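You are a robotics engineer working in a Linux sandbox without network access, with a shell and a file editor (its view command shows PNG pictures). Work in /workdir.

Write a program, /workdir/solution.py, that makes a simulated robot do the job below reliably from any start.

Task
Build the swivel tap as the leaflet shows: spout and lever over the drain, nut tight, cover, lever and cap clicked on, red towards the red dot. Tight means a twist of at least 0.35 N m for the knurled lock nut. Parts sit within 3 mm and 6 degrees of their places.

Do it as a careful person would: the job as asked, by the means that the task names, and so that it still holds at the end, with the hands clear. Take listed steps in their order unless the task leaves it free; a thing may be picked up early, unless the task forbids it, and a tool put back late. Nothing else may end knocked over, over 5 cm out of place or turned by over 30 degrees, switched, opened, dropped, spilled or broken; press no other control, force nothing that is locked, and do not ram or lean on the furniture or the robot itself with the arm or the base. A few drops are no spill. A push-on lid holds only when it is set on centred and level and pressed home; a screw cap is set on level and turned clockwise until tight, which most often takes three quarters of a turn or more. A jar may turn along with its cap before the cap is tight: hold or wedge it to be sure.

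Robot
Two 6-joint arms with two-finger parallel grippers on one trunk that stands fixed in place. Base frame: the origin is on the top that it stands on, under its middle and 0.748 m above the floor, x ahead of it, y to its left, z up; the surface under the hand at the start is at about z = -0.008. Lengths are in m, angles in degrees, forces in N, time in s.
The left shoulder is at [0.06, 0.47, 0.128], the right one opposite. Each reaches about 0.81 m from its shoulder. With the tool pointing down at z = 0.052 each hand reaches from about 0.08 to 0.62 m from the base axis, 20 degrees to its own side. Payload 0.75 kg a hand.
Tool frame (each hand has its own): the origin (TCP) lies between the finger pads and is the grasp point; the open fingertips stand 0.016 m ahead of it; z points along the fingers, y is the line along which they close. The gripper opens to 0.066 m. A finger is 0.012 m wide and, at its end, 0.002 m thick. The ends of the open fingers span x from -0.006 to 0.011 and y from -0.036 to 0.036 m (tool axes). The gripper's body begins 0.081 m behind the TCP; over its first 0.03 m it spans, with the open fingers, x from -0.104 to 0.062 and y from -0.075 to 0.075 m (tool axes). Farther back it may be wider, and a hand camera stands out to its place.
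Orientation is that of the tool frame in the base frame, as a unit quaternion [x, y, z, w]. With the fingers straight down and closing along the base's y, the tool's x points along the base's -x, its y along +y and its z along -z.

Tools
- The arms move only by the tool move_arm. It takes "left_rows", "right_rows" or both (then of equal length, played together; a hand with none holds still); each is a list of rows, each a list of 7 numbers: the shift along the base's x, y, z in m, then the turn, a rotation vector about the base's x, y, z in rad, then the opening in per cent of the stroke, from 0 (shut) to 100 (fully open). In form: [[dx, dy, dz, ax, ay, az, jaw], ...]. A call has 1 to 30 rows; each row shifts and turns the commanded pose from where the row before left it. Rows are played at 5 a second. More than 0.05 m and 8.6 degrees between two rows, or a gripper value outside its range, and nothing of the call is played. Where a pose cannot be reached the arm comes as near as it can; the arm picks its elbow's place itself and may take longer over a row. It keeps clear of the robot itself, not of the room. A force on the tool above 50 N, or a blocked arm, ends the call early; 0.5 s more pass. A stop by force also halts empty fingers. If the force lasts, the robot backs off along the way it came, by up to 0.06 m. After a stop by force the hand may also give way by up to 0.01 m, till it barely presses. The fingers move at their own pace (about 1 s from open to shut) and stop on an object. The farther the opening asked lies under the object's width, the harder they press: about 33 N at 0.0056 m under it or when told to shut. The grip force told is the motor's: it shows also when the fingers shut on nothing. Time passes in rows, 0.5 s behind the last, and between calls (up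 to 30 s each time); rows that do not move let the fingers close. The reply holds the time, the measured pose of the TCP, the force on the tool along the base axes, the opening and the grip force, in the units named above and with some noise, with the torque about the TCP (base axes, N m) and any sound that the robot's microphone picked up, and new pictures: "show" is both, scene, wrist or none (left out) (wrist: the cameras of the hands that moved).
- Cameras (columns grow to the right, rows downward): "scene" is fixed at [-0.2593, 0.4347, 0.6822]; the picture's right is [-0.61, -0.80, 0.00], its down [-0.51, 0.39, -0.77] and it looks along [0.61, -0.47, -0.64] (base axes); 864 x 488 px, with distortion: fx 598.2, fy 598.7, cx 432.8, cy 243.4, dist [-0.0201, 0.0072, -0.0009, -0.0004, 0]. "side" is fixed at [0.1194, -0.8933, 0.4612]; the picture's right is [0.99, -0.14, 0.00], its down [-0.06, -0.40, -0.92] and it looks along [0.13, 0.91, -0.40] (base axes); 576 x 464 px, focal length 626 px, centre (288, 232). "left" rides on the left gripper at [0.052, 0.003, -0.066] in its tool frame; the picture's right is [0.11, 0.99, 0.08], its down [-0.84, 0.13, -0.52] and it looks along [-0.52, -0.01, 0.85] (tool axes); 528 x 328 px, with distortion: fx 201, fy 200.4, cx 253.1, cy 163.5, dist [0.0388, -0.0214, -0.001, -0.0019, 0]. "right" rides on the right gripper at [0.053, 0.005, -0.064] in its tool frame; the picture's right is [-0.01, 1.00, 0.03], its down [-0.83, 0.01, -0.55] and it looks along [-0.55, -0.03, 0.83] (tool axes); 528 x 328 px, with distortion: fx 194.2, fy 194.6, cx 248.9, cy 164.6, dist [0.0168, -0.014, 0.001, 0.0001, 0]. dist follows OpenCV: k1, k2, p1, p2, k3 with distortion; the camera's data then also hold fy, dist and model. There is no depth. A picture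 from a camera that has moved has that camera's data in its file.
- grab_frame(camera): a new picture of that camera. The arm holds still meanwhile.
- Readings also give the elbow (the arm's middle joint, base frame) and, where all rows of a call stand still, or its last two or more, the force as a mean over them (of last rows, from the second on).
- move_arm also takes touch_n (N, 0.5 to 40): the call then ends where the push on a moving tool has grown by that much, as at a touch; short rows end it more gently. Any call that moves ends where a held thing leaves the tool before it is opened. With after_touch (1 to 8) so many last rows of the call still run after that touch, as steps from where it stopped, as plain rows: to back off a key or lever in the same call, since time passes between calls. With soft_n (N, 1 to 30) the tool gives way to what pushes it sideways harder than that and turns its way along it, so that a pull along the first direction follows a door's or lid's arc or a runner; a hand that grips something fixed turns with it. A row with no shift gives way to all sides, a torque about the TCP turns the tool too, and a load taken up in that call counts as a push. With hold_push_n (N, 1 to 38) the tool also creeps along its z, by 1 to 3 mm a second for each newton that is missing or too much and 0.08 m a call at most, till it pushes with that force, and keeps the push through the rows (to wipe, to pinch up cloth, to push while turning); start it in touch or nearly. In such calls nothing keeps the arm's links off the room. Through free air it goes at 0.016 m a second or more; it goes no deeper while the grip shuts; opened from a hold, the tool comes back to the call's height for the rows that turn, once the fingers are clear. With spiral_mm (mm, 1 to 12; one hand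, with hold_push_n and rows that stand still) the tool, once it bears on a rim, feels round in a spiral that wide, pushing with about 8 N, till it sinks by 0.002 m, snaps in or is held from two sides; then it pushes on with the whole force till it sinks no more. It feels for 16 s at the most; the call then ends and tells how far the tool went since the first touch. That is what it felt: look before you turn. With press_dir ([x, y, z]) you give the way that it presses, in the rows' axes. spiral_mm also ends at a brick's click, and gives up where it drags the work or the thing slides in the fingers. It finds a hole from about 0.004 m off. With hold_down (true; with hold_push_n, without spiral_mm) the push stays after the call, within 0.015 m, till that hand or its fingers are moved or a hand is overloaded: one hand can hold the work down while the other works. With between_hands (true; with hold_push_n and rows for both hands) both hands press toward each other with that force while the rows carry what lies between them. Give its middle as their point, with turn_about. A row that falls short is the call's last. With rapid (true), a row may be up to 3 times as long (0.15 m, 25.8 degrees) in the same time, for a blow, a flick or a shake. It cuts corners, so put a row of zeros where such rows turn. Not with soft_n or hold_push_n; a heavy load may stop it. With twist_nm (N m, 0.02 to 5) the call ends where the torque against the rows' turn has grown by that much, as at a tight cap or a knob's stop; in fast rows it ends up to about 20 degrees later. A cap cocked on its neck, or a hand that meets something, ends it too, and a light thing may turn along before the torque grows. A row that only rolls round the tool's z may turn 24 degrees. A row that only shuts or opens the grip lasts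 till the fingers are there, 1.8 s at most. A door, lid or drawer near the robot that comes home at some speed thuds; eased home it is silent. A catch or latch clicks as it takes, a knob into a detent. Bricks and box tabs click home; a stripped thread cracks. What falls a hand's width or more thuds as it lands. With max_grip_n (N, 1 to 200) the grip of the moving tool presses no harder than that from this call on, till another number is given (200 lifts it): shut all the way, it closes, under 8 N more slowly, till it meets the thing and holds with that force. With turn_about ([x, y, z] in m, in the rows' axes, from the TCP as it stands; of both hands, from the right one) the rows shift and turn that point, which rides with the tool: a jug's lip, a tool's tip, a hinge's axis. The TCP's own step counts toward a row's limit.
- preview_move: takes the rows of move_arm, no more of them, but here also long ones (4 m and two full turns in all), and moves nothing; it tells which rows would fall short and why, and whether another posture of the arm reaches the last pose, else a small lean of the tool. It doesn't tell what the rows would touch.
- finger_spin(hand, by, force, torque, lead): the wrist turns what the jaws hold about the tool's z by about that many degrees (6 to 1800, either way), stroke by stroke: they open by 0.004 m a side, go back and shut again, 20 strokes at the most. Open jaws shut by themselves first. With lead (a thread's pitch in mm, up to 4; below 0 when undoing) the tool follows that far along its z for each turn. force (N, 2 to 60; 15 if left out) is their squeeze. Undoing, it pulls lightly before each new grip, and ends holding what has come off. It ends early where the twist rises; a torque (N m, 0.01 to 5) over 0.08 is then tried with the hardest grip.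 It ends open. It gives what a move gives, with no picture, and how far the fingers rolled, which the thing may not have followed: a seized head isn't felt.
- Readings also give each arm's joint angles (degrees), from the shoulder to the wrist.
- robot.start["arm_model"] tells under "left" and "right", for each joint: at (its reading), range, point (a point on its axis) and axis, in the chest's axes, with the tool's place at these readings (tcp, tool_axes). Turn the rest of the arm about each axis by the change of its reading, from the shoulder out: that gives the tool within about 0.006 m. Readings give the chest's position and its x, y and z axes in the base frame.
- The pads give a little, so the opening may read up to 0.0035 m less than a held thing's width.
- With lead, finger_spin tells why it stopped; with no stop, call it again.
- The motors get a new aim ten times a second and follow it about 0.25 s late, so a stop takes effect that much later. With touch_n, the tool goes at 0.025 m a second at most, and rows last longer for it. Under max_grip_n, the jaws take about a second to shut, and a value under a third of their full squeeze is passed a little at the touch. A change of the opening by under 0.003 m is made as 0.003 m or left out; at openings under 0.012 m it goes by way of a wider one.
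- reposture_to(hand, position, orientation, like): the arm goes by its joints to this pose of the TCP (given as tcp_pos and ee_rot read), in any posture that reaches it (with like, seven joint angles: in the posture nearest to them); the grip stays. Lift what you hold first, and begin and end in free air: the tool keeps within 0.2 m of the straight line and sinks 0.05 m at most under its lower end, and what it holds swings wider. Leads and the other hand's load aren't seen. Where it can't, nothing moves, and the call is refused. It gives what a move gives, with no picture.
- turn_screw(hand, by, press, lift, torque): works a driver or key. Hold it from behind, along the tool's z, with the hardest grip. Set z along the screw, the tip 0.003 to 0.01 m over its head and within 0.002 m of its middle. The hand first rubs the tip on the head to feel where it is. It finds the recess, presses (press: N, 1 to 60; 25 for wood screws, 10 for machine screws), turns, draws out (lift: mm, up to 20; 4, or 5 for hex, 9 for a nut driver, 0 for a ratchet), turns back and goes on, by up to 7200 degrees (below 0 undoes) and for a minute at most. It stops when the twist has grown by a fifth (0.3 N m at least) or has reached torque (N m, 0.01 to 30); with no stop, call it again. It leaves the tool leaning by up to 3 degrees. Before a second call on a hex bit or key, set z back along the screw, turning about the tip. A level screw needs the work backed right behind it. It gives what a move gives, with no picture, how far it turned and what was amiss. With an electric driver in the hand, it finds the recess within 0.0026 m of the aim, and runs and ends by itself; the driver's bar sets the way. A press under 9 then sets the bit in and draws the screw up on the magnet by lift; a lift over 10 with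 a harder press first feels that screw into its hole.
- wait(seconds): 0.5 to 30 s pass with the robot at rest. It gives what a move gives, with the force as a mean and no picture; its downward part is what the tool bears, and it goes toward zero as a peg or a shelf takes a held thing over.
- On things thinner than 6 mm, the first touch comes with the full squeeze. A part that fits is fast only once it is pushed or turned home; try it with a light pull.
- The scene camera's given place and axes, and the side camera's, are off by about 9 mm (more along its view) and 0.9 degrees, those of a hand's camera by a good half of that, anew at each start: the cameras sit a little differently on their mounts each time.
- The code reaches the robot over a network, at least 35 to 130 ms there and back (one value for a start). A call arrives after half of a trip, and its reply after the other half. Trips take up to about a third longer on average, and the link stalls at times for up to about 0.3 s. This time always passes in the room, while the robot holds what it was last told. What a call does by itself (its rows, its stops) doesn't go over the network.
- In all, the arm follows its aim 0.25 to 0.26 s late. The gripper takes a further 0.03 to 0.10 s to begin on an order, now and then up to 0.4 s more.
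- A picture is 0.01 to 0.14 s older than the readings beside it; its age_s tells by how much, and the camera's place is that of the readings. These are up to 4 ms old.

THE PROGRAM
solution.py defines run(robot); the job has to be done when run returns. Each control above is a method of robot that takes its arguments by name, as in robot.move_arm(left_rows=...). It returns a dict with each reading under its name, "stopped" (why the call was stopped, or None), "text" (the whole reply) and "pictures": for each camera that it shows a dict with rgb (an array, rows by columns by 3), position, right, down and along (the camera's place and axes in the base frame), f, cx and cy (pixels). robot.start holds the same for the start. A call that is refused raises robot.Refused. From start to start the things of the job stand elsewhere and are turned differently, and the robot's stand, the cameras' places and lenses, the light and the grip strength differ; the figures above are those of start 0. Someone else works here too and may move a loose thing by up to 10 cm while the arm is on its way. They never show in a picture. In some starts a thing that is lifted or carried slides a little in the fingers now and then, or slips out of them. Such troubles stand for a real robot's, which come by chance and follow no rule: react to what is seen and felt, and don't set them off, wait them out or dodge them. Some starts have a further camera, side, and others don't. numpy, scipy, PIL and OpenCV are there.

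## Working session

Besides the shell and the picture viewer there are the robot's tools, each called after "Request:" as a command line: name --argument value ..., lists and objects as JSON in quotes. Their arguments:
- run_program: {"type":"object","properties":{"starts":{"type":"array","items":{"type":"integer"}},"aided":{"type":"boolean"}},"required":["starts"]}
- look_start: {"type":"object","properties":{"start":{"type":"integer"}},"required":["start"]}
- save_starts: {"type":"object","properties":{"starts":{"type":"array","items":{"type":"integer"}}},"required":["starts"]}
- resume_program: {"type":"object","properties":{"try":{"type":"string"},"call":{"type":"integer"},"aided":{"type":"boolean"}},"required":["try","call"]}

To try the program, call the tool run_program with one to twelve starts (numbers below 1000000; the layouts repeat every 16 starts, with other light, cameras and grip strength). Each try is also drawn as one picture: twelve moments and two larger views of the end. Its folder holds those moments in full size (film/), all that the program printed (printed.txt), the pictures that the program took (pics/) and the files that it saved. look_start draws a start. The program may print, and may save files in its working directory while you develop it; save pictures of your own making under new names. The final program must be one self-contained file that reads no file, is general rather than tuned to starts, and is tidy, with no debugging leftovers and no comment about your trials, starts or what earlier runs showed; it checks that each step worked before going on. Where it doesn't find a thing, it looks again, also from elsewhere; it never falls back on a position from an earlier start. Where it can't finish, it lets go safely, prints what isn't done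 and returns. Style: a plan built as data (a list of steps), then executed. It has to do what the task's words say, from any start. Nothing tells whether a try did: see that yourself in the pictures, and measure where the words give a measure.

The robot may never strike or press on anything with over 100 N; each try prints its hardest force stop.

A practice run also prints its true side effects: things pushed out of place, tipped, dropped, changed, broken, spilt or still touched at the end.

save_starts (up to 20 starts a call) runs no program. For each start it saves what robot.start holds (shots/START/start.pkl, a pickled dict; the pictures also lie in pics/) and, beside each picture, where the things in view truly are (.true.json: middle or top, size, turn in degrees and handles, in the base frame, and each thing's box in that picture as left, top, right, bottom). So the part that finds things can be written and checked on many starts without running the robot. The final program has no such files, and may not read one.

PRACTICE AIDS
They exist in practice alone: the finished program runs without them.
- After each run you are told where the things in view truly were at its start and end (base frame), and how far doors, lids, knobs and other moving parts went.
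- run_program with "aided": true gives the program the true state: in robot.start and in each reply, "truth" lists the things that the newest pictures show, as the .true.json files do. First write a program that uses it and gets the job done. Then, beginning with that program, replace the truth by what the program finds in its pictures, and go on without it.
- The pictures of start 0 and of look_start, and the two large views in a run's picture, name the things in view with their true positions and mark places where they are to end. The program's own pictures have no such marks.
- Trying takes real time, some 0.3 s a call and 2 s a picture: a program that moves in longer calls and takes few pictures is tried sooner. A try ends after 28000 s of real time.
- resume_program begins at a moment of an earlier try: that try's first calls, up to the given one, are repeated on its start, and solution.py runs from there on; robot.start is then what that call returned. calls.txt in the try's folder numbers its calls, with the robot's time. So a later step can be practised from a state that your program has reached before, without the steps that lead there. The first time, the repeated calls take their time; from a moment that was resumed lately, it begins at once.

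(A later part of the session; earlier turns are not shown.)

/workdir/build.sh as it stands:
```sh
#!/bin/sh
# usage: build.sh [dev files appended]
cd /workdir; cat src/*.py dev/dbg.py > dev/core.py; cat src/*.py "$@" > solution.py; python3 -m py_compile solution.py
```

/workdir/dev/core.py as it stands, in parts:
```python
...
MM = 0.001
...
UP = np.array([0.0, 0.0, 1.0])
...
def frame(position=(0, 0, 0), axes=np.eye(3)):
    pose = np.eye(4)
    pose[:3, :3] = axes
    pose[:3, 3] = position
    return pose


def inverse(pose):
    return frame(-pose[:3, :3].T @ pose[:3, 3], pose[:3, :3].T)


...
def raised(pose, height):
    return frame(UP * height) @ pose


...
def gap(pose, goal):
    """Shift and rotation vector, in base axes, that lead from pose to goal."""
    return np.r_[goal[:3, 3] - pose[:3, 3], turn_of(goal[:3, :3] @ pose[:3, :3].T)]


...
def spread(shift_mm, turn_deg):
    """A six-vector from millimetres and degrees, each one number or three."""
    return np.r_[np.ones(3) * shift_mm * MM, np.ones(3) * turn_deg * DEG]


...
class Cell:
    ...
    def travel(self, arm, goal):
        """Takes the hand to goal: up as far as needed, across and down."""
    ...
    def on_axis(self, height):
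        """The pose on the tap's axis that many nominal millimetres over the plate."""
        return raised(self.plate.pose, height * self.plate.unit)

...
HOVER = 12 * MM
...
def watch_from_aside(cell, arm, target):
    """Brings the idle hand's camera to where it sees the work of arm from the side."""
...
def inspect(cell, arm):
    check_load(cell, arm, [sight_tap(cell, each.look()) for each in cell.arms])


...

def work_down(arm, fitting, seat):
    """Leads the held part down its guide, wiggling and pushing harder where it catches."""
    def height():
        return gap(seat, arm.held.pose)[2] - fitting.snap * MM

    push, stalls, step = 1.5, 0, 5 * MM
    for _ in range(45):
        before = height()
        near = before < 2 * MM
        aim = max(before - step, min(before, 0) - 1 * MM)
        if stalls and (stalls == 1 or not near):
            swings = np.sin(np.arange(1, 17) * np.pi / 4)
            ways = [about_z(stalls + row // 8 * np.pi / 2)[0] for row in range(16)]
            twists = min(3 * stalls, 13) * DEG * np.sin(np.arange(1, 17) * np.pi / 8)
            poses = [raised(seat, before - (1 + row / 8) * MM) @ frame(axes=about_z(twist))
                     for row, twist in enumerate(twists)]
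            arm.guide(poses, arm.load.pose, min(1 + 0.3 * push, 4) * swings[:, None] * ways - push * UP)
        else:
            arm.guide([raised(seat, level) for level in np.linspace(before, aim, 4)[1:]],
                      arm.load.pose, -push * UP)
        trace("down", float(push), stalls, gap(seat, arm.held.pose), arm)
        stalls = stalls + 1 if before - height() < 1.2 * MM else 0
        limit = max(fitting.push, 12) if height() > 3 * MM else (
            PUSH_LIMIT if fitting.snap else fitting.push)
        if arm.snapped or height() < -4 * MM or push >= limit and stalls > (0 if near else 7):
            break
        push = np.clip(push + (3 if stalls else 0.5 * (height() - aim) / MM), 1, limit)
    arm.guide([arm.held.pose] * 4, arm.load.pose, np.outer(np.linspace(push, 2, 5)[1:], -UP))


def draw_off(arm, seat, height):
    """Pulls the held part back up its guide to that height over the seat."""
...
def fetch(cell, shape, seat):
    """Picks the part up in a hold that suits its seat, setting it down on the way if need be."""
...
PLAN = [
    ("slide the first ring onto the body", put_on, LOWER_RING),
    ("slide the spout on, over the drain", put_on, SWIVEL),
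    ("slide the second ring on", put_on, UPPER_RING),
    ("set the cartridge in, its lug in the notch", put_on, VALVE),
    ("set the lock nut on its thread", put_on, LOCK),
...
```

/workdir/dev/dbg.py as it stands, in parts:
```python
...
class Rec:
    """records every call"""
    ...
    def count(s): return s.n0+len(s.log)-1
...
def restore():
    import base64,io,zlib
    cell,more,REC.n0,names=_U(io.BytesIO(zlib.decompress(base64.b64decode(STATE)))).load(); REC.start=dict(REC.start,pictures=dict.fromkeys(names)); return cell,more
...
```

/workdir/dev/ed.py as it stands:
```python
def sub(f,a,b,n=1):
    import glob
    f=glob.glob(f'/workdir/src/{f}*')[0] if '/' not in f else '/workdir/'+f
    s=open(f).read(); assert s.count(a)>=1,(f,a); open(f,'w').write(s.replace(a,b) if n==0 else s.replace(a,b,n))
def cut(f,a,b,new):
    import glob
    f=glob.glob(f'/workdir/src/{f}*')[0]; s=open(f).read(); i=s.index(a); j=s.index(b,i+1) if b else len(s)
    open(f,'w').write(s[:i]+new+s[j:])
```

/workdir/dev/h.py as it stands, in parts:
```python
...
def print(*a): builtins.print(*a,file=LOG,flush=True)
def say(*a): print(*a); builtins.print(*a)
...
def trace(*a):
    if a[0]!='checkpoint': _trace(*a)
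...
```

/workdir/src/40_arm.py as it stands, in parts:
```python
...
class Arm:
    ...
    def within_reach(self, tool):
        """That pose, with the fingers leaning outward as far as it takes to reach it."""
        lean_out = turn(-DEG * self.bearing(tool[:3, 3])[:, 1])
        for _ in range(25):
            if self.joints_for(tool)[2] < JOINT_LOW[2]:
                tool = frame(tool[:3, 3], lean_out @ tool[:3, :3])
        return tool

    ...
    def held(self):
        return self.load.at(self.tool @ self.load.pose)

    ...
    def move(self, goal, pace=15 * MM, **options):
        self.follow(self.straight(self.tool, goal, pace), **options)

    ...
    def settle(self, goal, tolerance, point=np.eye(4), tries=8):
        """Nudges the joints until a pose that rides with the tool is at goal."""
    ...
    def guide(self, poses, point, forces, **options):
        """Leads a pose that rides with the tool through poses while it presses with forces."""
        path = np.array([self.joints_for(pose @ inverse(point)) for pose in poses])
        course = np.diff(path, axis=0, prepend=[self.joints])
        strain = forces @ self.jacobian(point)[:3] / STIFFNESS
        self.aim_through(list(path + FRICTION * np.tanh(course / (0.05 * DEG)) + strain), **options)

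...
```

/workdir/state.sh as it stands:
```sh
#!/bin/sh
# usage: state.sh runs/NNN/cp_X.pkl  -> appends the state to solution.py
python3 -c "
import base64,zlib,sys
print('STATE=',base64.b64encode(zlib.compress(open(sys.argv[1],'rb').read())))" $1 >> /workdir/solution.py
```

```bash
cd /workdir; grep -B7 -A9 "TROUBLE 175" runs/037_start6/log.txt | cut -c1-190; echo; grep -B7 -A16 "TROUBLE 466" runs/037_start9/log.txt | cut -c1-190; for d in runs/037*; do echo -n "$d: "; grep "twist" $d/log.txt | sed 's/.*twist \[ *[-0-9.]* *[-0-9.]* *\([-0-9.]*\) *\].*/\1/' | tr '\n' ' '; grep "] nut lock" $d/log.txt | awk '{printf " h%s",$NF}'; grep "] turn" $d/log.txt | awk '{printf " %s",$3}'; echo; done
```

```text
[160] == slide ring left 1.13 True 0
[165] measure slide ring [-0.8 -0.1 -1.6 | 0.0 0.0 0.0] 0.88/182 lean 0.0 true-est [ 0. -6.  3.] yaw 0 tilt 0
[167] measure slide ring [-0.3 0.7 -1.8 | -0.0 0.0 0.0] 0.86/181 lean 0.0 true-est [ 0. -6.  3.] yaw 0 tilt 0
[172] closed [0.2 -0.3 0.4 | 0.1 -0.1 -0.0] l w51.3 g33 F[-0.  1.  3.]
[174]   own slide ring [-0.3 0.3 -1.2 | -0.0 0.1 0.0] 0.88/165 lean 0.4 true-est [-0. -5.  2.] yaw 0 tilt 0
[174] load slide ring [-0.3 0.3 -1.2 | -0.0 0.1 0.0] 0.88/164 lean 0.4 true-est [-0. -5.  2.] yaw 0 tilt 0 l w51.3 g33 F[ 2. -0.  0.]
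   [175]>> heard: thud | stopped in row 14 (left hand): the held thing left the tool; the commanded pose is now the measured one
TROUBLE 175 stopped in row 14 (left hand): the held thing left the tool; the commanded pose is now the
[188] stock slide ring 0.656 true-est [-3. -6.  1.] yaw -0 tilt 0
[188] == slide ring left 5.6 True 0
[190] measure slide ring [-1.4 0.5 -1.3 | -0.0 0.0 0.0] 0.89/182 lean 0.0 true-est [-1. -6.  3.] yaw -0 tilt 0
[192] measure slide ring [-0.1 0.6 -1.3 | 0.0 0.0 0.0] 0.90/180 lean 0.0 true-est [-1. -6.  3.] yaw -0 tilt 0
[198] closed [-0.8 -0.1 0.0 | 0.1 0.1 -0.1] l w52.8 g33 F[-4.  3.  0.]
[200]   own slide ring [-0.0 0.7 -0.8 | -0.0 0.1 0.0] 0.89/164 lean 0.3 true-est [-1. -6.  2.] yaw -0 tilt 1
[200] load slide ring [-0.0 0.7 -0.8 | -0.0 0.1 0.0] 0.89/164 lean 0.3 true-est [-1. -6.  2.] yaw -0 tilt 1 l w52.8 g33 F[ 2. -0. -2.]
[201] posts 24 0.246
[203] tap left plate [-0.2 0.9 0.2 | 0.0 0.0 -0.0] 0.89/158 lean 0.0 

   TRUE ring z37.6, spout z44.6 a-1 t1, cartridge z75.6 a1, ring z86.6, cover z94.6
checkpoint 445 8
[445] == lever left 3.47 True 0
[449] measure lever [-0.9 0.5 -0.3 | 0.0 -0.0 0.7] 0.74/168 lean 0.0 true-est [4. 1. 4.] yaw -2 tilt 0
[451] measure lever [0.2 0.0 1.3 | 0.0 -0.0 -0.4] 0.74/167 lean 0.0 true-est [3. 0. 2.] yaw -2 tilt 0
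[465] closed [0.6 0.1 -0.4 | 0.1 -0.1 -0.0] l w48.0 g33 F[  5. -10.   1.]
   [466]>> stopped in row 6 (left hand): the held thing left the tool; the commanded pose is now the measured one
TROUBLE 466 stopped in row 6 (left hand): the held thing left the tool; the commanded pose is now the 
[479] == lever left 1.35 True 0
[481] measure lever [-3.6 -3.4 -1.1 | 0.0 0.0 2.2] 0.27/169 lean 0.0 true-est [-8. 13.  5.] yaw -7 tilt 0
TROUBLE 481 the lever is not where it was seen
[493] stock lever 0.556 true-est [4. 1. 4.] yaw -2 tilt 0
[493] == lever left 0.96 True 0
[495] measure lever [0.6 0.8 -0.1 | 0.0 -0.0 -0.5] 0.66/168 lean 0.0 true-est [3. 0. 4.] yaw -2 tilt 0
[497] measure lever [-0.1 -0.2 0.3 | 0.0 -0.0 -0.2] 0.68/168 lean 0.0 true-est [3. 0. 3.] yaw -2 tilt 0
[501] closed [-0.7 -0.6 -0.6 | -0.3 -0.0 0.1] l w48.6 g33 F[ 0. -3.  0.]
[503]   own lever [0.2 0.3 1.2 | 0.0 -0.0 -0.1] 0.68/136 lean 1.1 true-est [3. 0. 0.] yaw -1 tilt 1
[503] load lever [0.4 0.3 1.2 | 0.0 0.0 -0.8] 0.71/137 lean 1.1 true-est [3. 0. 0.] yaw 0 tilt 1 l w48.6 g33 F[ 2. -5. -2.]
[505] posts 14 0.289
[507] tap left plate [0.6 -0.2 0.5 | 0.0 0.0 0.0] 0.99/92 lean 0.0 
[508] tap right plate [-0.4 -0.3 0.6 | -0.0 0.0 -0.0] 0.98/178 lean 0.0 
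[508]   own lever [-0.5 0.6 -0.8 | -0.0 -0.1 -0.1] 0.40/135 lean 0.1 true-est [ 6.  0. -2.] yaw -3 tilt 3
[508]   firm lever [-0.5 0.4 -1.0 | -0.1 -0.3 -2.1] 0.48/198 lean 0.3 true-est [ 6.  0. -2.] yaw -1 tilt 3
[508] load lever [0.5 -0.0 -0.4 | -0.8 -2.8 -2.3] 0.73/195 lean 2.9 true-est [ 5.  1. -3.] yaw -1 tilt 3 l w48.6 g33 F[ 6. -8.  2.]
runs/037_start11: 0.18 0.35 0.57 0.71  h101 h97.2 226 226 226 226 225 82
runs/037_start12: 0.58 0.62 0.52 0.55 0.67  h101 h97.3 226 225 226 226 179
runs/037_start13: 0.7  h102 h98 226 225 225 226 122
runs/037_start15: 0.58 0.73  h102 h97.6 226 225 226 225 216
runs/037_start6: 0.59 0.71  h101 h96.6 226 226 225 226 225 26
runs/037_start7: 0.6 0.53 0.51 0.53 0.98  h102 h96.4 226 226 226 226 226 116
runs/037_start8: 0.41 0.62 0.73  h101 h97.2 226 226 225 226 11
runs/037_start9: 0.73  h102 h97.8 226 226 225 226 226 53
```

```bash
cd /workdir; sed -n '/== cartridge/,/DONE/p' runs/037_start8/log.txt | cut -c1-140 | grep -v "own \|tap \|firm" | head -75
```

```text
[204] == cartridge right 2.34 True -10
[208] measure cartridge [0.7 -0.3 0.9 | 0.0 -0.0 -1.0] 0.79/171 lean 0.0 true-est [3. 4. 1.] yaw 2 tilt 0
[210] measure cartridge [-0.6 -0.5 1.5 | -0.0 -0.0 0.5] 0.82/166 lean 0.0 true-est [3. 4. 0.] yaw 1 tilt 0
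[217] closed [0.7 1.4 1.1 | 0.3 -0.1 0.0] r w20.9 g34 F[ 0. -1. -0.]
[219] load cartridge [0.7 0.7 1.8 | -0.1 0.0 -1.8] 0.78/134 lean 0.4 true-est [ 3.  4. -1.] yaw 1 tilt 0 r w20.9 g33 F[ 0. -0. -1.]
[220] posts 18 0.258
[224] load cartridge [-0.1 -0.1 0.0 | -0.1 0.0 -0.2] 0.75/307 lean 0.1 true-est [2. 3. 0.] yaw 1 tilt 0 r w20.9 g33 F[-1. -2.  0.]
[226] over [1.0 1.6 4.7 | 7.3 -3.2 0.1] r w20.9 g33 F[1. 4. 1.]
[227] touch [0.0 0.9 -1.6 | 7.2 -3.0 0.1] r w20.9 g33 F[3. 6. 4.]
[228] slid [-0.2 0.4 -1.8 | 7.8 -3.5 0.2] r w20.9 g33 F[ 5. 13. -2.]
[229] level [-1.4 -2.2 -1.9 | 0.3 -0.2 0.2] r w20.9 g34 F[-4. -6. -3.]
[230] in [-1.4 -2.1 -1.9 | -0.1 0.1 0.1] r w20.9 g33 F[1. 2. 6.]
[234] load cartridge [1.1 2.0 0.1 | 2.6 -1.4 -0.3] 0.71/303 lean 3.5 true-est [ 1.  2. -1.] yaw 1 tilt 4 r w20.9 g33 F[-1. -3. -5.]
[236] over [0.1 0.9 1.7 | 0.0 0.0 0.1] r w20.9 g33 F[-1. -1. -2.]
[237] touch [0.5 1.3 -0.6 | 0.2 0.0 0.0] r w20.9 g33 F[4. 9. 6.]
[238] slid [0.5 1.4 -0.7 | 0.4 -0.1 0.1] r w20.9 g33 F[5. 9. 6.]
[239] level [-0.2 0.2 -1.0 | 0.1 -0.1 0.1] r w20.9 g33 F[-3. -6. -4.]
[240] in [-0.4 0.2 -1.3 | 0.3 -0.1 0.1] r w20.9 g34 F[4. 8. 8.]
[243] load cartridge [-0.2 -0.3 0.8 | 0.1 -0.0 0.2] 0.71/295 lean 0.5 true-est [2. 3. 0.] yaw 2 tilt 1 r w20.9 g33 F[ -5. -11.  -4.]
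[250] over [1.2 2.1 3.7 | 7.4 -3.3 -0.0] r w20.9 g33 F[ 0. -1. -2.]
[251] touch [0.5 0.8 -1.5 | 7.0 -3.0 -0.0] r w20.9 g33 F[3. 7. 3.]
[252] slid [0.3 -0.0 -1.6 | 7.8 -3.4 0.0] r w20.9 g33 F[ 8. 16. -1.]
[253] level [-0.6 -2.3 -0.7 | 0.7 -0.1 0.1] r w20.9 g33 F[-2. -3. -4.]
[254] in [-0.2 -2.4 -1.4 | 0.2 -0.2 0.0] r w20.9 g33 F[2. 6. 5.]
[257] load cartridge [0.1 0.7 -0.2 | 0.1 -0.1 -0.0] 0.62/295 lean 0.6 true-est [ 2.  3. -1.] yaw 1 tilt 4 r w20.9 g33 F[ -3. -10.  -5.]
[261] over [0.7 1.9 3.2 | 7.4 -3.1 0.1] r w20.9 g33 F[4. 9. 2.]
[262] touch [-0.1 1.3 -0.7 | 7.1 -3.2 0.2] r w20.9 g33 F[3. 7. 2.]
[263] slid [-1.8 -1.0 -1.2 | 7.4 -3.1 0.1] r w20.9 g33 F[ 6. 15.  1.]
[264] level [-3.7 -5.6 1.3 | -0.4 0.2 0.4] r w20.9 g33 F[-3. -7. -1.]
[265] in [-1.8 -2.6 1.0 | 0.1 -0.0 -0.0] r w20.9 g32 F[-0.  3.  1.]
[268] load cartridge [0.5 0.4 -1.0 | 0.1 -0.1 -0.7] 0.69/304 lean 0.5 true-est [ 2.  3. -1.] yaw 1 tilt 4 r w20.9 g33 F[-4. -9. -5.]
[269] over [-0.9 -0.2 3.3 | -0.2 0.2 -0.2] r w20.9 g32 F[-2. -5. -3.]
[270] touch [0.3 1.3 0.1 | 0.2 0.0 0.5] r w20.9 g32 F[3. 6. 4.]
[271] slid [0.4 1.6 0.2 | 0.4 -0.2 0.2] r w20.9 g33 F[2. 3. 2.]
[272] level [-0.0 -0.6 0.1 | -0.1 -0.1 0.2] r w20.9 g33 F[-4. -9. -3.]
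[273] in [0.5 0.4 0.3 | 0.3 -0.2 0.1] r w20.9 g33 F[0. 1. 6.]
[277] load cartridge [-0.0 -0.1 1.8 | 0.1 -0.1 2.5] 0.58/292 lean 1.1 true-est [ 1.  3. -1.] yaw -1 tilt 5 r w20.9 g33 F[-3. -9. -5.]
[281] over [0.4 -0.3 1.3 | -0.3 -0.0 -0.0] r w20.9 g33 F[ 1. -0. -2.]
[282] touch [-0.8 0.6 -0.5 | 0.4 -0.0 0.0] r w20.9 g33 F[ 5. 14.  4.]
[283] slid [-0.2 0.4 2.9 | 0.5 -0.1 -0.0] r w20.9 g32 F[2. 6. 2.]
[284] level [-0.7 -0.1 2.0 | 0.3 0.1 -0.0] r w20.9 g33 F[0. 0. 0.]
[285] in [-0.7 -0.7 -0.7 | 0.2 0.0 0.0] r w20.9 g34 F[3. 9. 6.]
TROUBLE 286 the cartridge does not go onto its seat
[294] load cartridge [1.9 -1.3 -1.4 | -1.8 -2.8 -1.1] 0.75/128 lean 3.6 true-est [2. 4. 0.] yaw 0 tilt 4 r w20.9 g33 F[-2. -3. -1.]
[301] == cartridge right 2.29 True -10
[303] measure cartridge [-1.4 -1.4 -0.7 | -0.0 0.0 0.4] 0.80/171 lean 0.0 true-est [2. 3. 2.] yaw 1 tilt 0
[305] measure cartridge [0.1 -0.0 -0.6 | 0.0 0.0 -0.2] 0.83/169 lean 0.0 true-est [3. 3. 2.] yaw 1 tilt 0
[310] closed [0.2 1.0 0.8 | 0.3 -0.2 0.2] r w20.9 g33 F[0. 0. 0.]
[312] load cartridge [0.4 -0.5 -0.1 | 0.0 -0.0 -0.6] 0.76/131 lean 0.8 true-est [4. 4. 1.] yaw 1 tilt 1 r w20.9 g33 F[-1. -1. -2.]
[313] posts 17 0.258
[317] load cartridge [-0.6 -0.5 0.8 | 0.1 0.0 -0.7] 0.72/309 lean 0.6 true-est [2. 3. 1.] yaw 1 tilt 0 r w20.9 g33 F[2. 5. 1.]
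[319] over [0.8 2.0 3.2 | 7.1 -3.1 -0.1] r w20.9 g33 F[ 1.  3. -2.]
[320] touch [0.4 1.7 -2.2 | 7.1 -3.1 -0.0] r w20.9 g33 F[4. 6. 2.]
[321] slid [-0.5 0.5 -2.0 | 7.8 -3.3 0.0] r w20.9 g33 F[ 6. 13. -2.]
[322] level [-1.5 -2.3 -2.4 | -0.0 -0.0 -0.1] r w20.9 g33 F[-3. -5. -4.]
[323] in [-1.5 -2.1 -2.3 | -0.2 0.2 -0.2] r w20.9 g33 F[3. 6. 7.]
[357] load cartridge [1.2 1.2 -0.3 | 0.0 0.1 1.8] 0.76/210 lean 0.1 true-est [ 2.  5. -1.] yaw -1 tilt 3 r w20.9 g33 F[-2. -3. -7.]
[357] home? [-0.8 -2.0 3.1 | -0.0 0.1 1.1] False
[367] load cartridge [-0.0 0.8 -0.0 | -0.0 -0.0 0.8] 0.67/208 lean 0.2 true-est [ 3.  4. -0.] yaw 3 tilt 1 r w20.7 g34 F[ 0.  1. -7.]
[367] home? [-1.4 0.0 1.6 | -0.0 0.1 0.1] False
[371] SEAT cartridge [-0.9 0.2 1.4 | -0.0 0.0 1.4] 0.77/277 lean 0.0 true-est [2. 4. 0.] yaw 1 tilt 1
DONE set the cartridge in, its lug in the notch 371 708
```

```bash
cd /workdir; cat > dev/sum.py <<'E'
import sys,re,glob
part=sys.argv[1]
for d in sorted(sum([glob.glob(f'/workdir/runs/{p}*') for p in sys.argv[2:]],[])):
    on=False;o=[]
    for l in open(d+'/log.txt'):
        if '] == ' in l:
            on=part in l
            if on: o.append('\n  ='+' '.join(l.split()[-4:]).replace('True ',''))
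        if l.startswith('DONE'): on=False
        if not on: continue
        m=re.match(r'\[\d+\] (in|down|home\?|SEAT1?) (.*?)\[(.*?)\]',l)
        if m:
            g=m[3].split()
            o.append(f"in({g[0]},{g[1]},{g[2]})" if m[1]=='in' else f"{float(m[2].split()[0]):.0f}:{float(g[2]):.0f}" if m[1]=='down' else f"{m[1]}(z{g[2]} a{g[6]}"+(' '+l.split('] ')[2].split()[0] if 'SEAT' in l else '')+')')
        elif 'heard' in l or 'TROUBLE' in l: o.append(l.strip()[-22:].replace('heard: ','').split('>>')[-1])
    print(d.split('/')[-1],' '.join(o))
E
python3 dev/sum.py cartridge 034 037
```

```text
034_start1 
  =left 1.57 0 in(-1.0,1.2,-4.1) 2:22 2:19 3:16 4:14 6:9 6:7 7:7 10:-0 9:-0 12:-1 15:-1 17:-1 home?(z-0.3 a2.3)
034_start3 
  =right 6.08 10 in(-2.3,-0.9,-1.1) in(-0.5,-0.2,-1.4) in(-0.3,-0.6,-2.0) in(-0.9,-0.2,-0.1) in(-0.6,-0.6,-1.2) in(0.3,0.8,-2.5) 2:27 3:22 3:16 3:10 2:9 5:6 6:6 9:-0 9:-0 12:-0 15:-1 17:-1 home?(z-0.6 a-0.4)
034_start4 
  =left 6.17 -10 in(-1.6,0.7,-1.6) in(0.3,0.6,-1.2) in(-2.1,0.4,-1.7) in(0.2,0.3,-2.7) 2:22 3:18 3:12 3:8 3:7 6:2 6:-1 6:-1 9:-1 12:-1 15:-1 17:-1 home?(z-0.6 a-1.0)
034_start5 
  =right 3.36 -10 in(-0.7,-2.2,-3.4) 2:24 4:22 6:16 6:11 6:6 6:6 9:3 10:-0 10:-0 13:-1 16:-1 17:-1 home?(z-1.1 a0.4)
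037_start11 
  =left 1.62 0 in(-1.9,0.3,-5.2) 2:19 2:14 2:10 2:5 2:1 3:-1 3:-1 6:-1 9:-1 12:-1 15:-1 17:-1 home?(z-0.9 a-0.3) SEAT(z-1.0 a-1.7 0.69/271)
037_start12 
  =right 2 0 in(-0.5,-1.0,-6.8) 2:16 2:10 1:7 2:2 2:1 5:0 6:0 9:0 12:0 15:-0 17:-0 home?(z-0.4 a-1.2) SEAT(z-0.8 a-0.6 0.69/259)
037_start13 
  =right 2.91 0 in(-0.4,-0.6,-4.9) 2:18 2:13 2:10 3:7 3:7 6:4 7:-1 7:-1 10:-0 13:-0 16:-0 17:-0 home?(z0.2 a1.2) SEAT(z-0.4 a1.2 0.64/281)
037_start15 
  =right 4.23 -20 in(-2.2,-3.2,-2.9) 2:26 4:24 6:21 7:19 9:13 8:10 9:8 10:8 13:4 14:0 14:-0 17:-0 home?(z-0.5 a3.0) SEAT(z-0.5 a-4.4 0.84/264)
037_start6 
  =left 2.42 -10 in(0.7,0.0,-4.2) 2:20 2:16 2:13 3:9 4:6 5:6 8:-1 7:-1 10:-1 13:-1 16:-1 17:-1 home?(z-1.2 a-3.2) SEAT(z-1.5 a-1.4 0.76/261)
037_start7 
  =right 2.59 -10 in(-0.8,-1.2,-1.2) in(-0.3,0.6,-4.1) 2:21 2:20 5:13 4:7 4:7 7:4 8:-0 8:-0 11:-0 14:-1 17:-1 home?(z0.6 a0.3) SEAT(z-1.0 a-1.3 0.68/270)
037_start8 
  =right 2.34 -10 in(-1.4,-2.1,-1.9) in(-0.4,0.2,-1.3) in(-0.2,-2.4,-1.4) in(-1.8,-2.6,1.0) in(0.5,0.4,0.3) in(-0.7,-0.7,-0.7) s not go onto its seat 
  =right 2.29 -10 in(-1.5,-2.1,-2.3) 2:28 4:27 8:26 9:26 12:24 14:24 17:22 17:22 17:21 17:20 17:19 17:19 17:17 17:17 17:16 17:14 17:14 17:12 17:12 17:11 17:10 17:9 17:9 17:8 17:7 17:7 17:5 17:5 17:4 17:2 17:1 home?(z3.1 a1.1) 2:3 4:3 8:3 10:2 14:1 16:1 17:1 home?(z1.6 a0.1) SEAT(z1.4 a1.4 0.77/277)
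037_start9 
  =right 4.35 -20 in(-4.7,-3.8,0.2) in(-0.5,-0.6,-4.9) 2:19 2:13 1:8 1:6 3:2 3:-0 4:-0 7:-0 10:-0 13:-0 16:-0 17:-0 home?(z-1.1 a-1.7) SEAT(z-1.4 a-1.1 0.77/266)
```

```bash
cd /workdir; grep "^\[3[2-6][0-9]\] down" runs/037_start8/log.txt | cut -c1-100 | sed -n '1,14p;28,40p'; python3 dev/sum.py "lock nut" 034 037 | tr -d '\n' | sed 's/03[47]_start/\n/g'; python3 dev/sum.py "lever" 034 037 | tr -d '\n' | sed 's/03[47]_start/\n/g';  python3 dev/sum.py "cap" 034 037 | tr -d '\n' | sed 's/03[47]_start/\n/g'
```

```text
[324] down 1.5 0 [-1.0 -2.1 27.7 | -0.0 -0.0 -0.1] r w20.9 g33 F[2. 3. 4.]
[325] down 4.5 1 [-0.9 -2.0 27.4 | -0.0 -0.0 -0.3] r w20.9 g33 F[3. 7. 5.]
[326] down 7.5 2 [-1.7 -2.7 26.1 | -0.3 0.5 -0.2] r w20.9 g33 F[3. 8. 8.]
[327] down 9.37 0 [-1.7 -2.6 25.9 | -0.3 0.1 -0.2] r w20.9 g33 F[ 0. -0.  9.]
[328] down 12.4 1 [-1.8 -2.6 24.5 | -0.2 0.3 -0.7] r w20.9 g33 F[-0.  1.  6.]
[329] down 14.1 0 [-1.8 -2.6 24.3 | 0.0 0.2 -0.4] r w20.9 g33 F[ 3.  6. 15.]
[330] down 17 1 [-2.4 -3.6 22.5 | -0.4 0.4 -0.5] r w20.9 g33 F[-1.  1. 10.]
[331] down 17 0 [-2.3 -3.6 22.4 | -0.2 0.3 -0.4] r w20.9 g33 F[ 1.  4. 19.]
[332] down 17 1 [-2.2 -3.5 20.8 | -0.3 0.5 -0.6] r w20.9 g33 F[ 2.  7. 14.]
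[333] down 17 0 [-2.1 -3.5 20.5 | -0.2 0.1 -0.3] r w20.9 g33 F[ 1.  3. 16.]
[334] down 17 1 [-2.0 -3.5 19.0 | -0.6 0.6 -0.6] r w20.9 g33 F[-0. -0.  9.]
[335] down 17 0 [-2.1 -3.4 18.7 | -0.6 0.3 -0.2] r w20.9 g33 F[ 1.  4. 18.]
[336] down 17 1 [-2.5 -3.4 17.0 | -0.7 0.5 -0.6] r w20.9 g32 F[-2. -2.  9.]
[337] down 17 0 [-2.3 -3.2 16.9 | -0.4 0.3 -0.4] r w20.9 g33 F[ 2.  4. 17.]
[351] down 17 0 [-1.3 -2.0 4.6 | 0.0 0.2 -0.6] r w20.9 g33 F[ 3.  7. 16.]
[352] down 17 1 [-1.2 -2.0 3.6 | -0.1 0.2 -0.7] r w20.9 g33 F[ 3. 10. 13.]
[353] down 17 2 [-1.0 -1.8 1.6 | 0.0 0.3 -0.9] r w20.9 g33 F[ 5. 14. 14.]
[354] down 17 0 [-1.0 -1.7 1.4 | -0.0 0.1 -0.6] r w20.9 g33 F[ 4.  9. 16.]
[358] down 1.5 0 [-0.3 -2.1 3.0 | -0.2 -0.0 0.3] r w20.9 g33 F[2. 4. 4.]
[359] down 4.5 1 [-0.4 -2.1 3.0 | -0.3 0.6 -0.6] r w20.9 g33 F[2. 6. 3.]
[360] down 7.5 2 [-0.1 -1.4 2.6 | 0.0 0.2 -0.9] r w20.7 g33 F[ 3. 12.  8.]
[361] down 10.5 3 [-0.4 -0.4 2.1 | 0.1 0.3 -1.1] r w20.7 g34 F[ 5. 12.  8.]
[362] down 13.5 4 [-1.2 -0.4 1.4 | 0.2 0.2 -0.7] r w20.9 g33 F[ 6. 17.  8.]
[363] down 16.5 5 [-1.2 -0.4 1.3 | 0.2 0.2 -0.6] r w20.7 g33 F[3. 6. 9.]
[364] down 17 6 [-1.2 -0.5 1.3 | 0.0 0.2 -0.5] r w20.7 g33 F[ 4. 10. 13.]

1   =right 6.62 -30 in(0.3,2.8,1.0) in(0.7,0.7,1.4) in(0.9,1.0,1.3) in(-1.6,-0.0,-7.1) 2:-0 3:0 home?(z0.3 a-0.3)
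3   =right 0.961 0 in(0.7,1.6,-4.4) 2:1 2:-0 3:-0 home?(z0.2 a-0.1)
4   =right 3.84 -20 in(0.8,1.1,1.3) in(0.6,-0.4,1.1) in(0.3,-1.0,-6.8) 2:-0 3:-0 home?(z-0.6 a0.1)
5   =right 2.41 -10 in(0.5,-0.5,-6.7) 2:-0 3:-0 home?(z-0.5 a0.0)
11   =right 6.65 -30 in(-0.1,0.3,-3.5) 2:4 4:1 3:1 home?(z1.6 a0.3) SEAT(z0.4 a0.0 0.68/214)
12   =right 1.1 0 in(-0.5,-0.6,-4.5) 2:1 3:1 home?(z0.6 a-0.2) SEAT(z-0.2 a-0.0 0.67/214)
13   =right 3.82 0 in(0.4,1.0,-3.7) 2:3 4:0 3:0 home?(z0.3 a0.1) SEAT(z0.2 a0.0 0.63/224)
15   =right 3.38 -20 in(0.8,1.3,-4.3) 2:3 3:1 3:1 home?(z0.3 a-0.1) SEAT(z0.1 a-0.0 0.78/215)
6   =right 0.425 False 0   =left 0.882 0 in(0.2,0.5,-6.1) 2:1 3:1 home?(z0.0 a0.3) SEAT(z0.6 a-0.0 0.66/220)
7   =right 1.74 -10 in(0.5,0.8,-2.7) 2:4 4:2 3:2 home?(z1.7 a-0.0) SEAT(z1.2 a0.0 0.64/232)
8   =right 1.86 -10 in(0.2,1.4,-3.7) 2:4 4:-0 3:0 home?(z-0.4 a-0.4) SEAT(z-0.7 a0.0 0.76/225)
9   =right 3.6 -20 in(-0.7,-1.1,-2.7) 2:2 3:1 3:1 home?(z0.5 a-0.3) SEAT(z0.4 a-0.0 0.73/215)
1   =left 0.738 0 in(-0.8,-0.2,2.1) in(-0.6,-1.0,-5.3) 2:3 1:2 4:2 7:2 10:2 13:2 16:2 19:2 22:1 25:2  snap 28:1 home?(z1.1 a-0.1)
3   =right 0.872 0 in(1.5,1.8,-1.7) in(0.9,0.2,-2.1) in(0.6,2.3,0.1) in(-0.5,0.2,-3.3) 2:3 1:2 4:2 7:2 10:2 13:2 16:2  snap 19:1 home?(z1.4 a-0.3)
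4   =left 1.56 -10 in(0.1,0.7,-2.3) 2:7 2:3 2:2 5:2 8:2 12:2 14:2 18:2 20:2 24:2 26:2 30:1 32:-4 home?(z1.9 a-0.6)  snap
5 
11   =right 0.497 False 0   =left 0.788 0 in(1.7,-2.7,-0.1) in(0.6,0.6,-5.0) 2:2 1:2 4:1 7:2 10:1 13:1 16:1  snap 19:-1 home?(z-1.1 a0.3) SEAT(z-0.1 a0.1 0.78/265)
12   =left 1.94 -10 in(-0.2,-2.4,0.3) in(-0.5,0.8,-8.5) 2:2 2:2 5:2 8:2 11:2 14:2 17:2 20:2 23:2 26:2 29:2 32:2 35:2  snap 37:1 home?(z0.4 a0.2) SEAT(z0.2 a0.0 0.74/280)
13   =right 0.689 0 in(-0.5,0.4,-1.1) in(0.4,0.2,-0.7) in(-0.3,0.1,-1.7) in(0.3,-0.1,-2.6) 2:6 2:3 2:2 5:-0 5:-0 8:-1 11:-1 14:-0 17:-1  snap 20:-1 home?(z-1.6 a-0.2) SEAT(z-0.6 a-0.7 0.68/247)
15   =left 0.784 0 in(2.8,-1.6,0.7) in(-0.5,0.1,-2.5) 2:7 1:2 1:2 4:2 7:2 10:2 13:2 16:2 19:2 22:2 25:2 28:2  snap 31:1 home?(z0.9 a-0.0) SEAT(z0.5 a-0.2 0.89/287)
6   =left 0.688 0 in(2.3,-1.5,0.0) in(0.8,0.4,-1.6) in(0.6,0.3,-2.7) 2:8 2:4 3:2 4:2 6:2 10:2 12:1 16:1 18:1 22:1 24:1 28:0 30:-1 30:-5 home?(z1.6 a-0.1)  snap SEAT(z-0.2 a-0.2 0.79/261)
7   =right 2.69 10 in(0.4,1.5,0.0) in(-0.6,-0.1,-5.7) 2:2 1:2 4:2 7:2 10:2 13:2 16:2 19:2 22:2 25:1 28:1 31:1 34:1  snap 37:0 home?(z0.7 a0.1) SEAT(z-0.1 a-0.2 0.74/295)
8   =right 1.76 -10 in(-1.4,0.2,-0.6) in(0.5,0.5,-5.5) 2:2 1:2 4:2 7:2 10:2 13:2 16:2 19:2 22:2 25:2 28:1 31:1 34:1 37:1 home?(z2.4 a0.2)  snap SEAT(z0.9 a0.0 0.83/254)
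9   =left 3.47 0 manded pose is now the   =left 1.35 0  not where it was seen   =left 0.96 0 in(-0.5,-0.7,-1.0) in(-0.2,-0.2,-1.2) in(1.8,-1.4,0.7) in(-0.8,0.6,-6.0) 2:2 1:2 4:2 7:2 10:2 13:2 16:2 19:2 22:2 25:2 28:2  snap 31:0 home?(z0.6 a-0.1) SEAT(z0.9 a-0.1 0.72/282)
1   =left 0.721 0 in(-0.5,0.5,-3.8) 2:1 1:1 4:1 7:1 10:1 13:1 16:1  snap 19:-0 home?(z0.7 a-0.5)
3   =right 1.11 0 in(0.2,0.3,-5.6) 2:3 4:3 8:3 10:3 14:3 16:2 20:2 22:2 26:2  snap 28:1 home?(z-0.6 a0.2)
4   =left 1.78 -10 in(0.9,-0.4,-3.8) 2:1 1:1 4:1 7:1 10:1 13:1 16:1 19:1 22:0 25:0 28:0 31:-1  snap 34:-1 home?(z2.0 a-3.6)
5 
11   =left 3.26 -20 in(-0.2,1.0,-5.2) 2:2 4:2 8:2  snap 10:2 home?(z1.5 a-0.0) SEAT(z0.3 a-9.8 0.58/134) SEAT1(z-1.1 a-8.7 0.62/53)
12   =right 1.38 0 in(-0.0,-0.5,-5.1) 2:2 4:2 8:2 10:2 14:2 16:2 20:2  snap 22:1 home?(z1.1 a-0.1) SEAT(z0.4 a-0.8 0.76/106) SEAT1(z0.3 a-0.0 0.64/22)
13   =right 0.73 0 in(-0.5,-1.0,-3.7) 2:4 4:-0 4:-0 7:-0  snap 10:-1 home?(z-1.2 a0.3) SEAT(z3.0 a0.8 0.66/117) SEAT1(z0.6 a0.2 0.70/37)
15   =right 3.39 -20 in(-0.1,0.4,-6.4) 2:1  snap 4:-0 home?(z-0.4 a-0.5) SEAT(z0.6 a8.2 0.65/136) SEAT1(z-1.6 a2.7 0.70/54)
6   =left 0.741 0 in(0.7,-0.4,-2.3) 2:2 2:2 5:2 8:2 11:2  snap 14:1 home?(z1.6 a-0.1) SEAT(z-0.1 a2.0 0.70/125) SEAT1(z0.3 a-4.0 0.65/40)
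7   =right 1.62 -10 in(0.1,-1.0,-2.5) 2:5 4:5 8:2 8:1 11:1 14:1  snap 17:0 home?(z0.5 a-0.0) SEAT(z0.3 a0.8 0.60/116) SEAT1(z-0.1 a-0.0 0.62/32)
8   =right 3.47 10 in(0.8,1.1,-6.3) 2:2 4:2 8:2 10:2 14:2  snap 16:1 home?(z0.9 a0.0) SEAT(z0.6 a-1.3 0.69/124) SEAT1(z-0.5 a-5.4 0.50/40)
9   =right 3.49 -20 in(0.3,-1.0,-6.0) 2:2 4:1 8:2 10:1 14:2 16:1 20:1 22:1 26:1 28:1  snap 32:0 home?(z0.4 a0.2) SEAT(z1.0 a-1.1 0.56/122) SEAT1(z1.0 a-0.0 0.64/39)
```

```bash
cd /workdir/dev; grep -l spiral *.py; python3 - <<'E'
from ed import *
sub('80','''def work_down(''','''def feel_in(arm, fitting, seat, reach, push=2.5, depth=4):
    """Puts the held part straight over its rim and feels round in a spiral until it sinks."""
    mouth = arm.load.pose @ frame(UP * fitting.mouth * arm.load.unit)
    rim = raised(seat, (fitting.rim - fitting.seat) * arm.load.unit)
    start = raised(rim, 3 * MM)
    arm.move(start @ inverse(mouth), 5 * MM)
    arm.settle(start, spread((0.6, 0.6, 1.5), 1), mouth)
    trace("over", gap(rim, arm.tool @ mouth), arm)
    arm.guide([raised(rim, level * MM) for level in np.linspace(2, -depth, 8)], mouth, -1 * UP)
    trace("touch", gap(rim, arm.tool @ mouth), arm)
    for radius in np.linspace(0, reach, 4)[1:]:
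        if gap(rim, arm.tool @ mouth)[2] < -(depth - 0.3) * MM:
            return True
        angles = np.arange(1, 17) * np.pi / 4
        radii = radius * MM * np.minimum(np.linspace(0.6, 1.2, 16), 1)
        arm.guide([rim @ frame((r * np.cos(a), r * np.sin(a), -depth * MM)) for r, a in zip(radii, angles)]
                  + [raised(rim, -depth * MM)] * 2, mouth, -push * UP)
        trace("spiral", gap(rim, arm.tool @ mouth), arm)
    return gap(rim, arm.tool @ mouth)[2] < -(depth - 0.3) * MM


def work_down(''')
E
cat > x1.py <<'E'
def run(robot):
    r=Rec(robot); rng=np.random.default_rng(0)
    try:
        cell,(i,)=restore(); fitting=PLAN[i][2]; seat=cell.on_axis(fitting.seat)
        arm, seat = fetch(cell, fitting.shape, seat)
        hover = raised(seat, cell.top + HOVER - seat[2, 3])
        cell.travel(arm, arm.within_reach(hover @ inverse(arm.load.pose)))
        watch_from_aside(cell, arm, cell.on_axis(fitting.rim)[:3, 3])
        for v in VARIANTS:
            o=[]
            for k in range(5):
                inspect(cell,arm); s=frame(np.r_[rng.normal(0,.4,2)*MM,0])@seat; n=r.count()
                ok=feel_in(arm,fitting,s,*v); z=gap(seat,arm.held.pose)[2]/MM-(fitting.rim-fitting.seat-fitting.mouth)*arm.load.unit/MM
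                o.append(f'{int(ok)}({z:.1f},{sum(len(e[1].get(arm.name+"_rows",[]))==18 for e in r.log[n-r.n0+1:])})')
                draw_off(arm, seat, (fitting.rim - fitting.mouth - fitting.seat + 8) * cell.plate.unit)
            say(v,*o)
    except Exception: say(traceback.format_exc()[-500:])
VARIANTS=[(1.8,1,6),(1.8,3,6),(1.8,5,6)]
E
cd ..; grep checkpoint runs/037_start8/log.txt | tr '\n' ' '; ./build.sh dev/dbg.py dev/h.py dev/x1.py; ./state.sh runs/037_start8/cp_204.pkl
```

```text
checkpoint 68 0 checkpoint 114 1 checkpoint 164 2 checkpoint 204 3 checkpoint 372 4 checkpoint 413 5 checkpoint 483 6 checkpoint 486 7 checkpoint 548 8 checkpoint 625 9 
```

Request:
resume_program --try "037_start8" --call 204 --aided true

```text
start 8: the program ran to its end; ended at 836 s after 214 calls; force stops 0; side effects: mx cart is still touched; picture: runs/038_start8/film.png
truly, at the start (base frame, m): slide ring middle [0.168, 0.203, 0.001], turned 48.0 degrees; chrome spout middle [0.35, 0.187, 0.018], turned 42.0 degrees; slide ring middle [0.236, 0.333, 0.001], turned 125.0 degrees; tap cartridge middle [0.099, -0.147, 0.028], turned -100.0 degrees; knurled lock nut middle [0.375, -0.078, 0.004], turned 160.0 degrees; dome cover middle [0.149, -0.326, 0.009], turned -149.0 degrees; tap lever middle [0.193, -0.163, 0.011], turned -175.0 degrees; index cap middle [0.266, -0.069, 0.002], turned 180.0 degrees; plumbing toolbox lid middle [0.55, 0.468, 0.162], turned to -0.0 degrees (shut 0.0, open 105.0); leaflet middle [0.572, -0.008, 0.127], turned -92.0 degrees; plumbing toolbox middle [0.551, 0.468, 0.058], turned -105.0 degrees
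truly, at the end (base frame, m): slide ring middle [0.281, 0.036, 0.099], turned 46.0 degrees; chrome spout middle [0.225, 0.038, 0.072], turned -92.0 degrees; slide ring middle [0.282, 0.036, 0.048], turned -42.0 degrees; tap cartridge middle [0.28, 0.035, 0.157], turned -89.0 degrees; knurled lock nut middle [0.375, -0.078, 0.004], turned 160.0 degrees; dome cover middle [0.149, -0.326, 0.009], turned -149.0 degrees; tap lever middle [0.193, -0.163, 0.011], turned -175.0 degrees; index cap middle [0.266, -0.069, 0.002], turned 180.0 degrees; leaflet middle [0.572, -0.008, 0.127], turned -92.0 degrees; plumbing toolbox lid middle [0.55, 0.468, 0.162], turned to -0.0 degrees (shut 0.0, open 105.0); plumbing toolbox middle [0.551, 0.468, 0.058], turned -105.0 degrees
truly, parts that move: plumbing toolbox lid turns from 0 (shut) to 105 (open) degrees: -0 at the start, -0 to -0 on the way, -0 at the end
(1.8, 1, 6) 0(-1.7,3) 0(-2.5,3) 0(-1.9,3) 0(-1.6,3) 0(-1.8,3)
(1.8, 3, 6) 0(-2.4,3) 0(-2.4,3) 0(-2.9,3) 0(-3.0,3) 0(-2.4,3)
(1.8, 5, 6) 0(-3.3,3) 0(-2.9,3) 0(-3.1,3) 0(-2.4,3) 0(-2.6,3)
```

```bash
cd /workdir; grep -v "own \|tap \|firm" $(ls -d runs/*|tail -1)/log.txt | sed 's/true-est//; s/ r w20.. g3.//' | cut -c1-130 | sed -n '6,62p'
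```

```text
[218] posts 19 0.256
[222] load cartridge [-0.5 -0.2 0.4 | 0.1 0.3 -2.0] 0.74/270 lean 0.6  [ 2.  3. -1.] yaw 3 tilt 2 F[-2. -5. -3.]
[231] over [-0.0 0.3 6.1 | 0.2 -0.1 0.1] F[-3. -5. -2.]
[232] touch [0.7 -0.2 -1.1 | 0.5 -0.4 -0.2] F[3. 6. 9.]
[233] spiral [0.7 -0.4 -1.3 | 0.5 -0.4 -0.2] F[-2. -4. -2.]
[234] spiral [0.8 -0.1 -1.5 | 0.6 -0.3 -0.2] F[0. 0. 2.]
[235] spiral [0.7 -0.4 -1.7 | 0.6 -0.3 -0.0] F[-2. -6. -3.]
[238] load cartridge [-0.4 -0.2 0.6 | 0.1 0.1 0.3] 0.68/273 lean 0.6  [2. 3. 0.] yaw 3 tilt 1 F[ -5. -10.  -4.]
[239] over [0.1 0.6 3.6 | -0.1 -0.2 -0.4] F[-1. -2. -1.]
[240] touch [-0.4 0.5 -1.1 | 0.6 0.0 0.3] F[2. 8. 8.]
[241] spiral [-0.0 0.2 -1.4 | 0.3 0.1 0.4] F[-4. -8. -2.]
[242] spiral [0.2 0.6 -2.1 | 0.7 -0.1 0.3] F[-1. -3. -0.]
[243] spiral [0.3 0.6 -2.5 | 0.8 -0.0 0.3] F[-4. -8. -2.]
[246] load cartridge [-0.2 -0.1 0.4 | 0.2 0.1 0.4] 0.73/267 lean 0.5  [ 2.  3. -0.] yaw 2 tilt 1 F[ -4. -10.  -4.]
[249] over [0.1 -0.0 3.3 | 0.1 0.0 0.1] F[-3. -6. -4.]
[250] touch [0.8 1.0 -0.9 | 0.2 -0.2 -0.2] F[2. 4. 8.]
[251] spiral [0.7 1.0 -1.2 | 0.5 -0.4 -0.2] F[2. 0. 3.]
[252] spiral [0.7 0.9 -1.6 | 0.3 -0.2 -0.2] F[-3. -8. -3.]
[253] spiral [0.8 1.0 -1.9 | 0.4 -0.3 0.1] F[1. 2. 4.]
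[257] load cartridge [-0.2 -0.1 0.4 | 0.1 -0.0 0.5] 0.67/267 lean 0.8  [2. 3. 0.] yaw 1 tilt 1 F[-3. -6. -4.]
[266] over [-1.3 0.6 4.8 | 0.1 0.1 0.1] F[ 0. -2. -1.]
[267] touch [0.0 0.8 -0.8 | 0.4 -0.3 -0.1] F[2. 6. 8.]
[268] spiral [-0.0 0.9 -0.8 | 0.6 -0.3 0.1] F[-2. -3. -1.]
[269] spiral [-0.1 0.8 -1.3 | 0.6 -0.3 0.1] F[-2. -6. -3.]
[270] spiral [0.1 0.8 -1.6 | 0.4 -0.5 -0.0] F[-4. -9. -3.]
[273] load cartridge [-0.1 0.1 -0.0 | 0.1 0.0 -0.3] 0.76/266 lean 0.5  [2. 3. 1.] yaw 2 tilt 0 F[-3. -8. -5.]
[282] over [0.4 1.0 5.6 | 0.4 -0.2 -0.1] F[-1. -0. -2.]
[283] touch [-0.0 1.0 -1.4 | 0.7 -0.4 -0.1] F[4. 8. 7.]
[284] spiral [-0.1 0.8 -1.5 | 0.8 -0.3 -0.1] F[-2. -5. -3.]
[285] spiral [0.3 1.6 -1.6 | 0.5 -0.2 0.3] F[-0.  0.  1.]
[286] spiral [0.4 1.5 -1.8 | 0.6 -0.2 0.1] F[3. 7. 6.]
(1.8, 1, 6) 0(-1.7,3) 0(-2.5,3) 0(-1.9,3) 0(-1.6,3) 0(-1.8,3)
[289] load cartridge [0.0 0.0 0.3 | 0.1 -0.1 0.8] 0.70/270 lean 1.1  [2. 3. 1.] yaw 1 tilt 0 F[ -4. -10.  -4.]
[291] over [0.0 0.4 3.4 | 0.0 0.1 -0.2] F[ 0. -1. -1.]
[292] touch [0.2 0.8 -1.4 | 0.7 -0.2 0.2] F[2. 7. 8.]
[293] spiral [0.3 0.8 -1.9 | 0.5 -0.1 0.1] F[-4. -7. -1.]
[294] spiral [0.0 0.8 -2.1 | 0.7 -0.0 0.2] F[1. 4. 7.]
[295] spiral [0.2 0.7 -2.4 | 0.5 0.0 0.3] F[1. 4. 9.]
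[298] load cartridge [0.1 0.1 -0.2 | 0.1 -0.1 -0.6] 0.78/264 lean 0.4  [3. 3. 1.] yaw 2 tilt 0 F[-3. -8. -4.]
[301] over [0.5 -0.5 1.8 | -0.1 0.0 -0.0] F[-1. -0. -1.]
[302] touch [0.0 -0.8 0.6 | 0.6 -0.2 0.0] F[3. 6. 9.]
[303] spiral [0.8 0.9 -1.8 | 0.3 -0.3 0.1] F[0. 1. 3.]
[304] spiral [0.8 0.9 -2.2 | 0.4 -0.2 0.0] F[-2. -4. -2.]
[305] spiral [0.7 0.7 -2.4 | 0.5 -0.0 0.1] F[0. 0. 2.]
[308] load cartridge [0.1 0.0 -0.2 | -0.0 -0.1 -0.1] 0.73/266 lean 0.1  [2. 3. 1.] yaw 2 tilt 1 F[-4. -8. -5.]
[311] over [0.5 -0.2 2.4 | -0.2 -0.0 -0.0] F[ 0.  0. -1.]
[312] touch [0.9 0.4 -1.1 | 0.4 -0.3 0.0] F[3. 7. 6.]
[313] spiral [0.6 0.9 -2.3 | 0.7 -0.2 -0.0] F[-0. -1. -1.]
[314] spiral [0.5 0.7 -2.6 | 0.5 -0.2 0.1] F[-1. -3. -1.]
[315] spiral [0.5 0.4 -2.9 | 0.7 -0.0 0.2] F[-2. -4. -4.]
[318] load cartridge [0.3 0.3 -0.4 | -0.0 -0.0 0.4] 0.77/271 lean 0.4  [2. 3. 0.] yaw 2 tilt 0 F[-4. -8. -4.]
[322] over [-0.0 0.3 4.2 | 0.1 0.1 -0.1] F[-4. -4. -2.]
[323] touch [0.6 0.9 -1.6 | 0.7 -0.4 0.0] F[3. 7. 8.]
[324] spiral [0.7 1.0 -2.2 | 0.5 -0.2 0.0] F[3. 6. 8.]
[325] spiral [0.5 0.7 -2.4 | 0.4 -0.3 -0.1] F[-2. -4. -1.]
[326] spiral [0.4 0.6 -3.0 | 0.5 -0.1 -0.1] F[2. 5. 6.]
[330] load cartridge [-0.1 -0.1 0.3 | 0.0 -0.1 0.4] 0.74/266 lean 0.6  [2. 3. 1.] yaw 1 tilt 0 F[-2. -6. -4.]
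```

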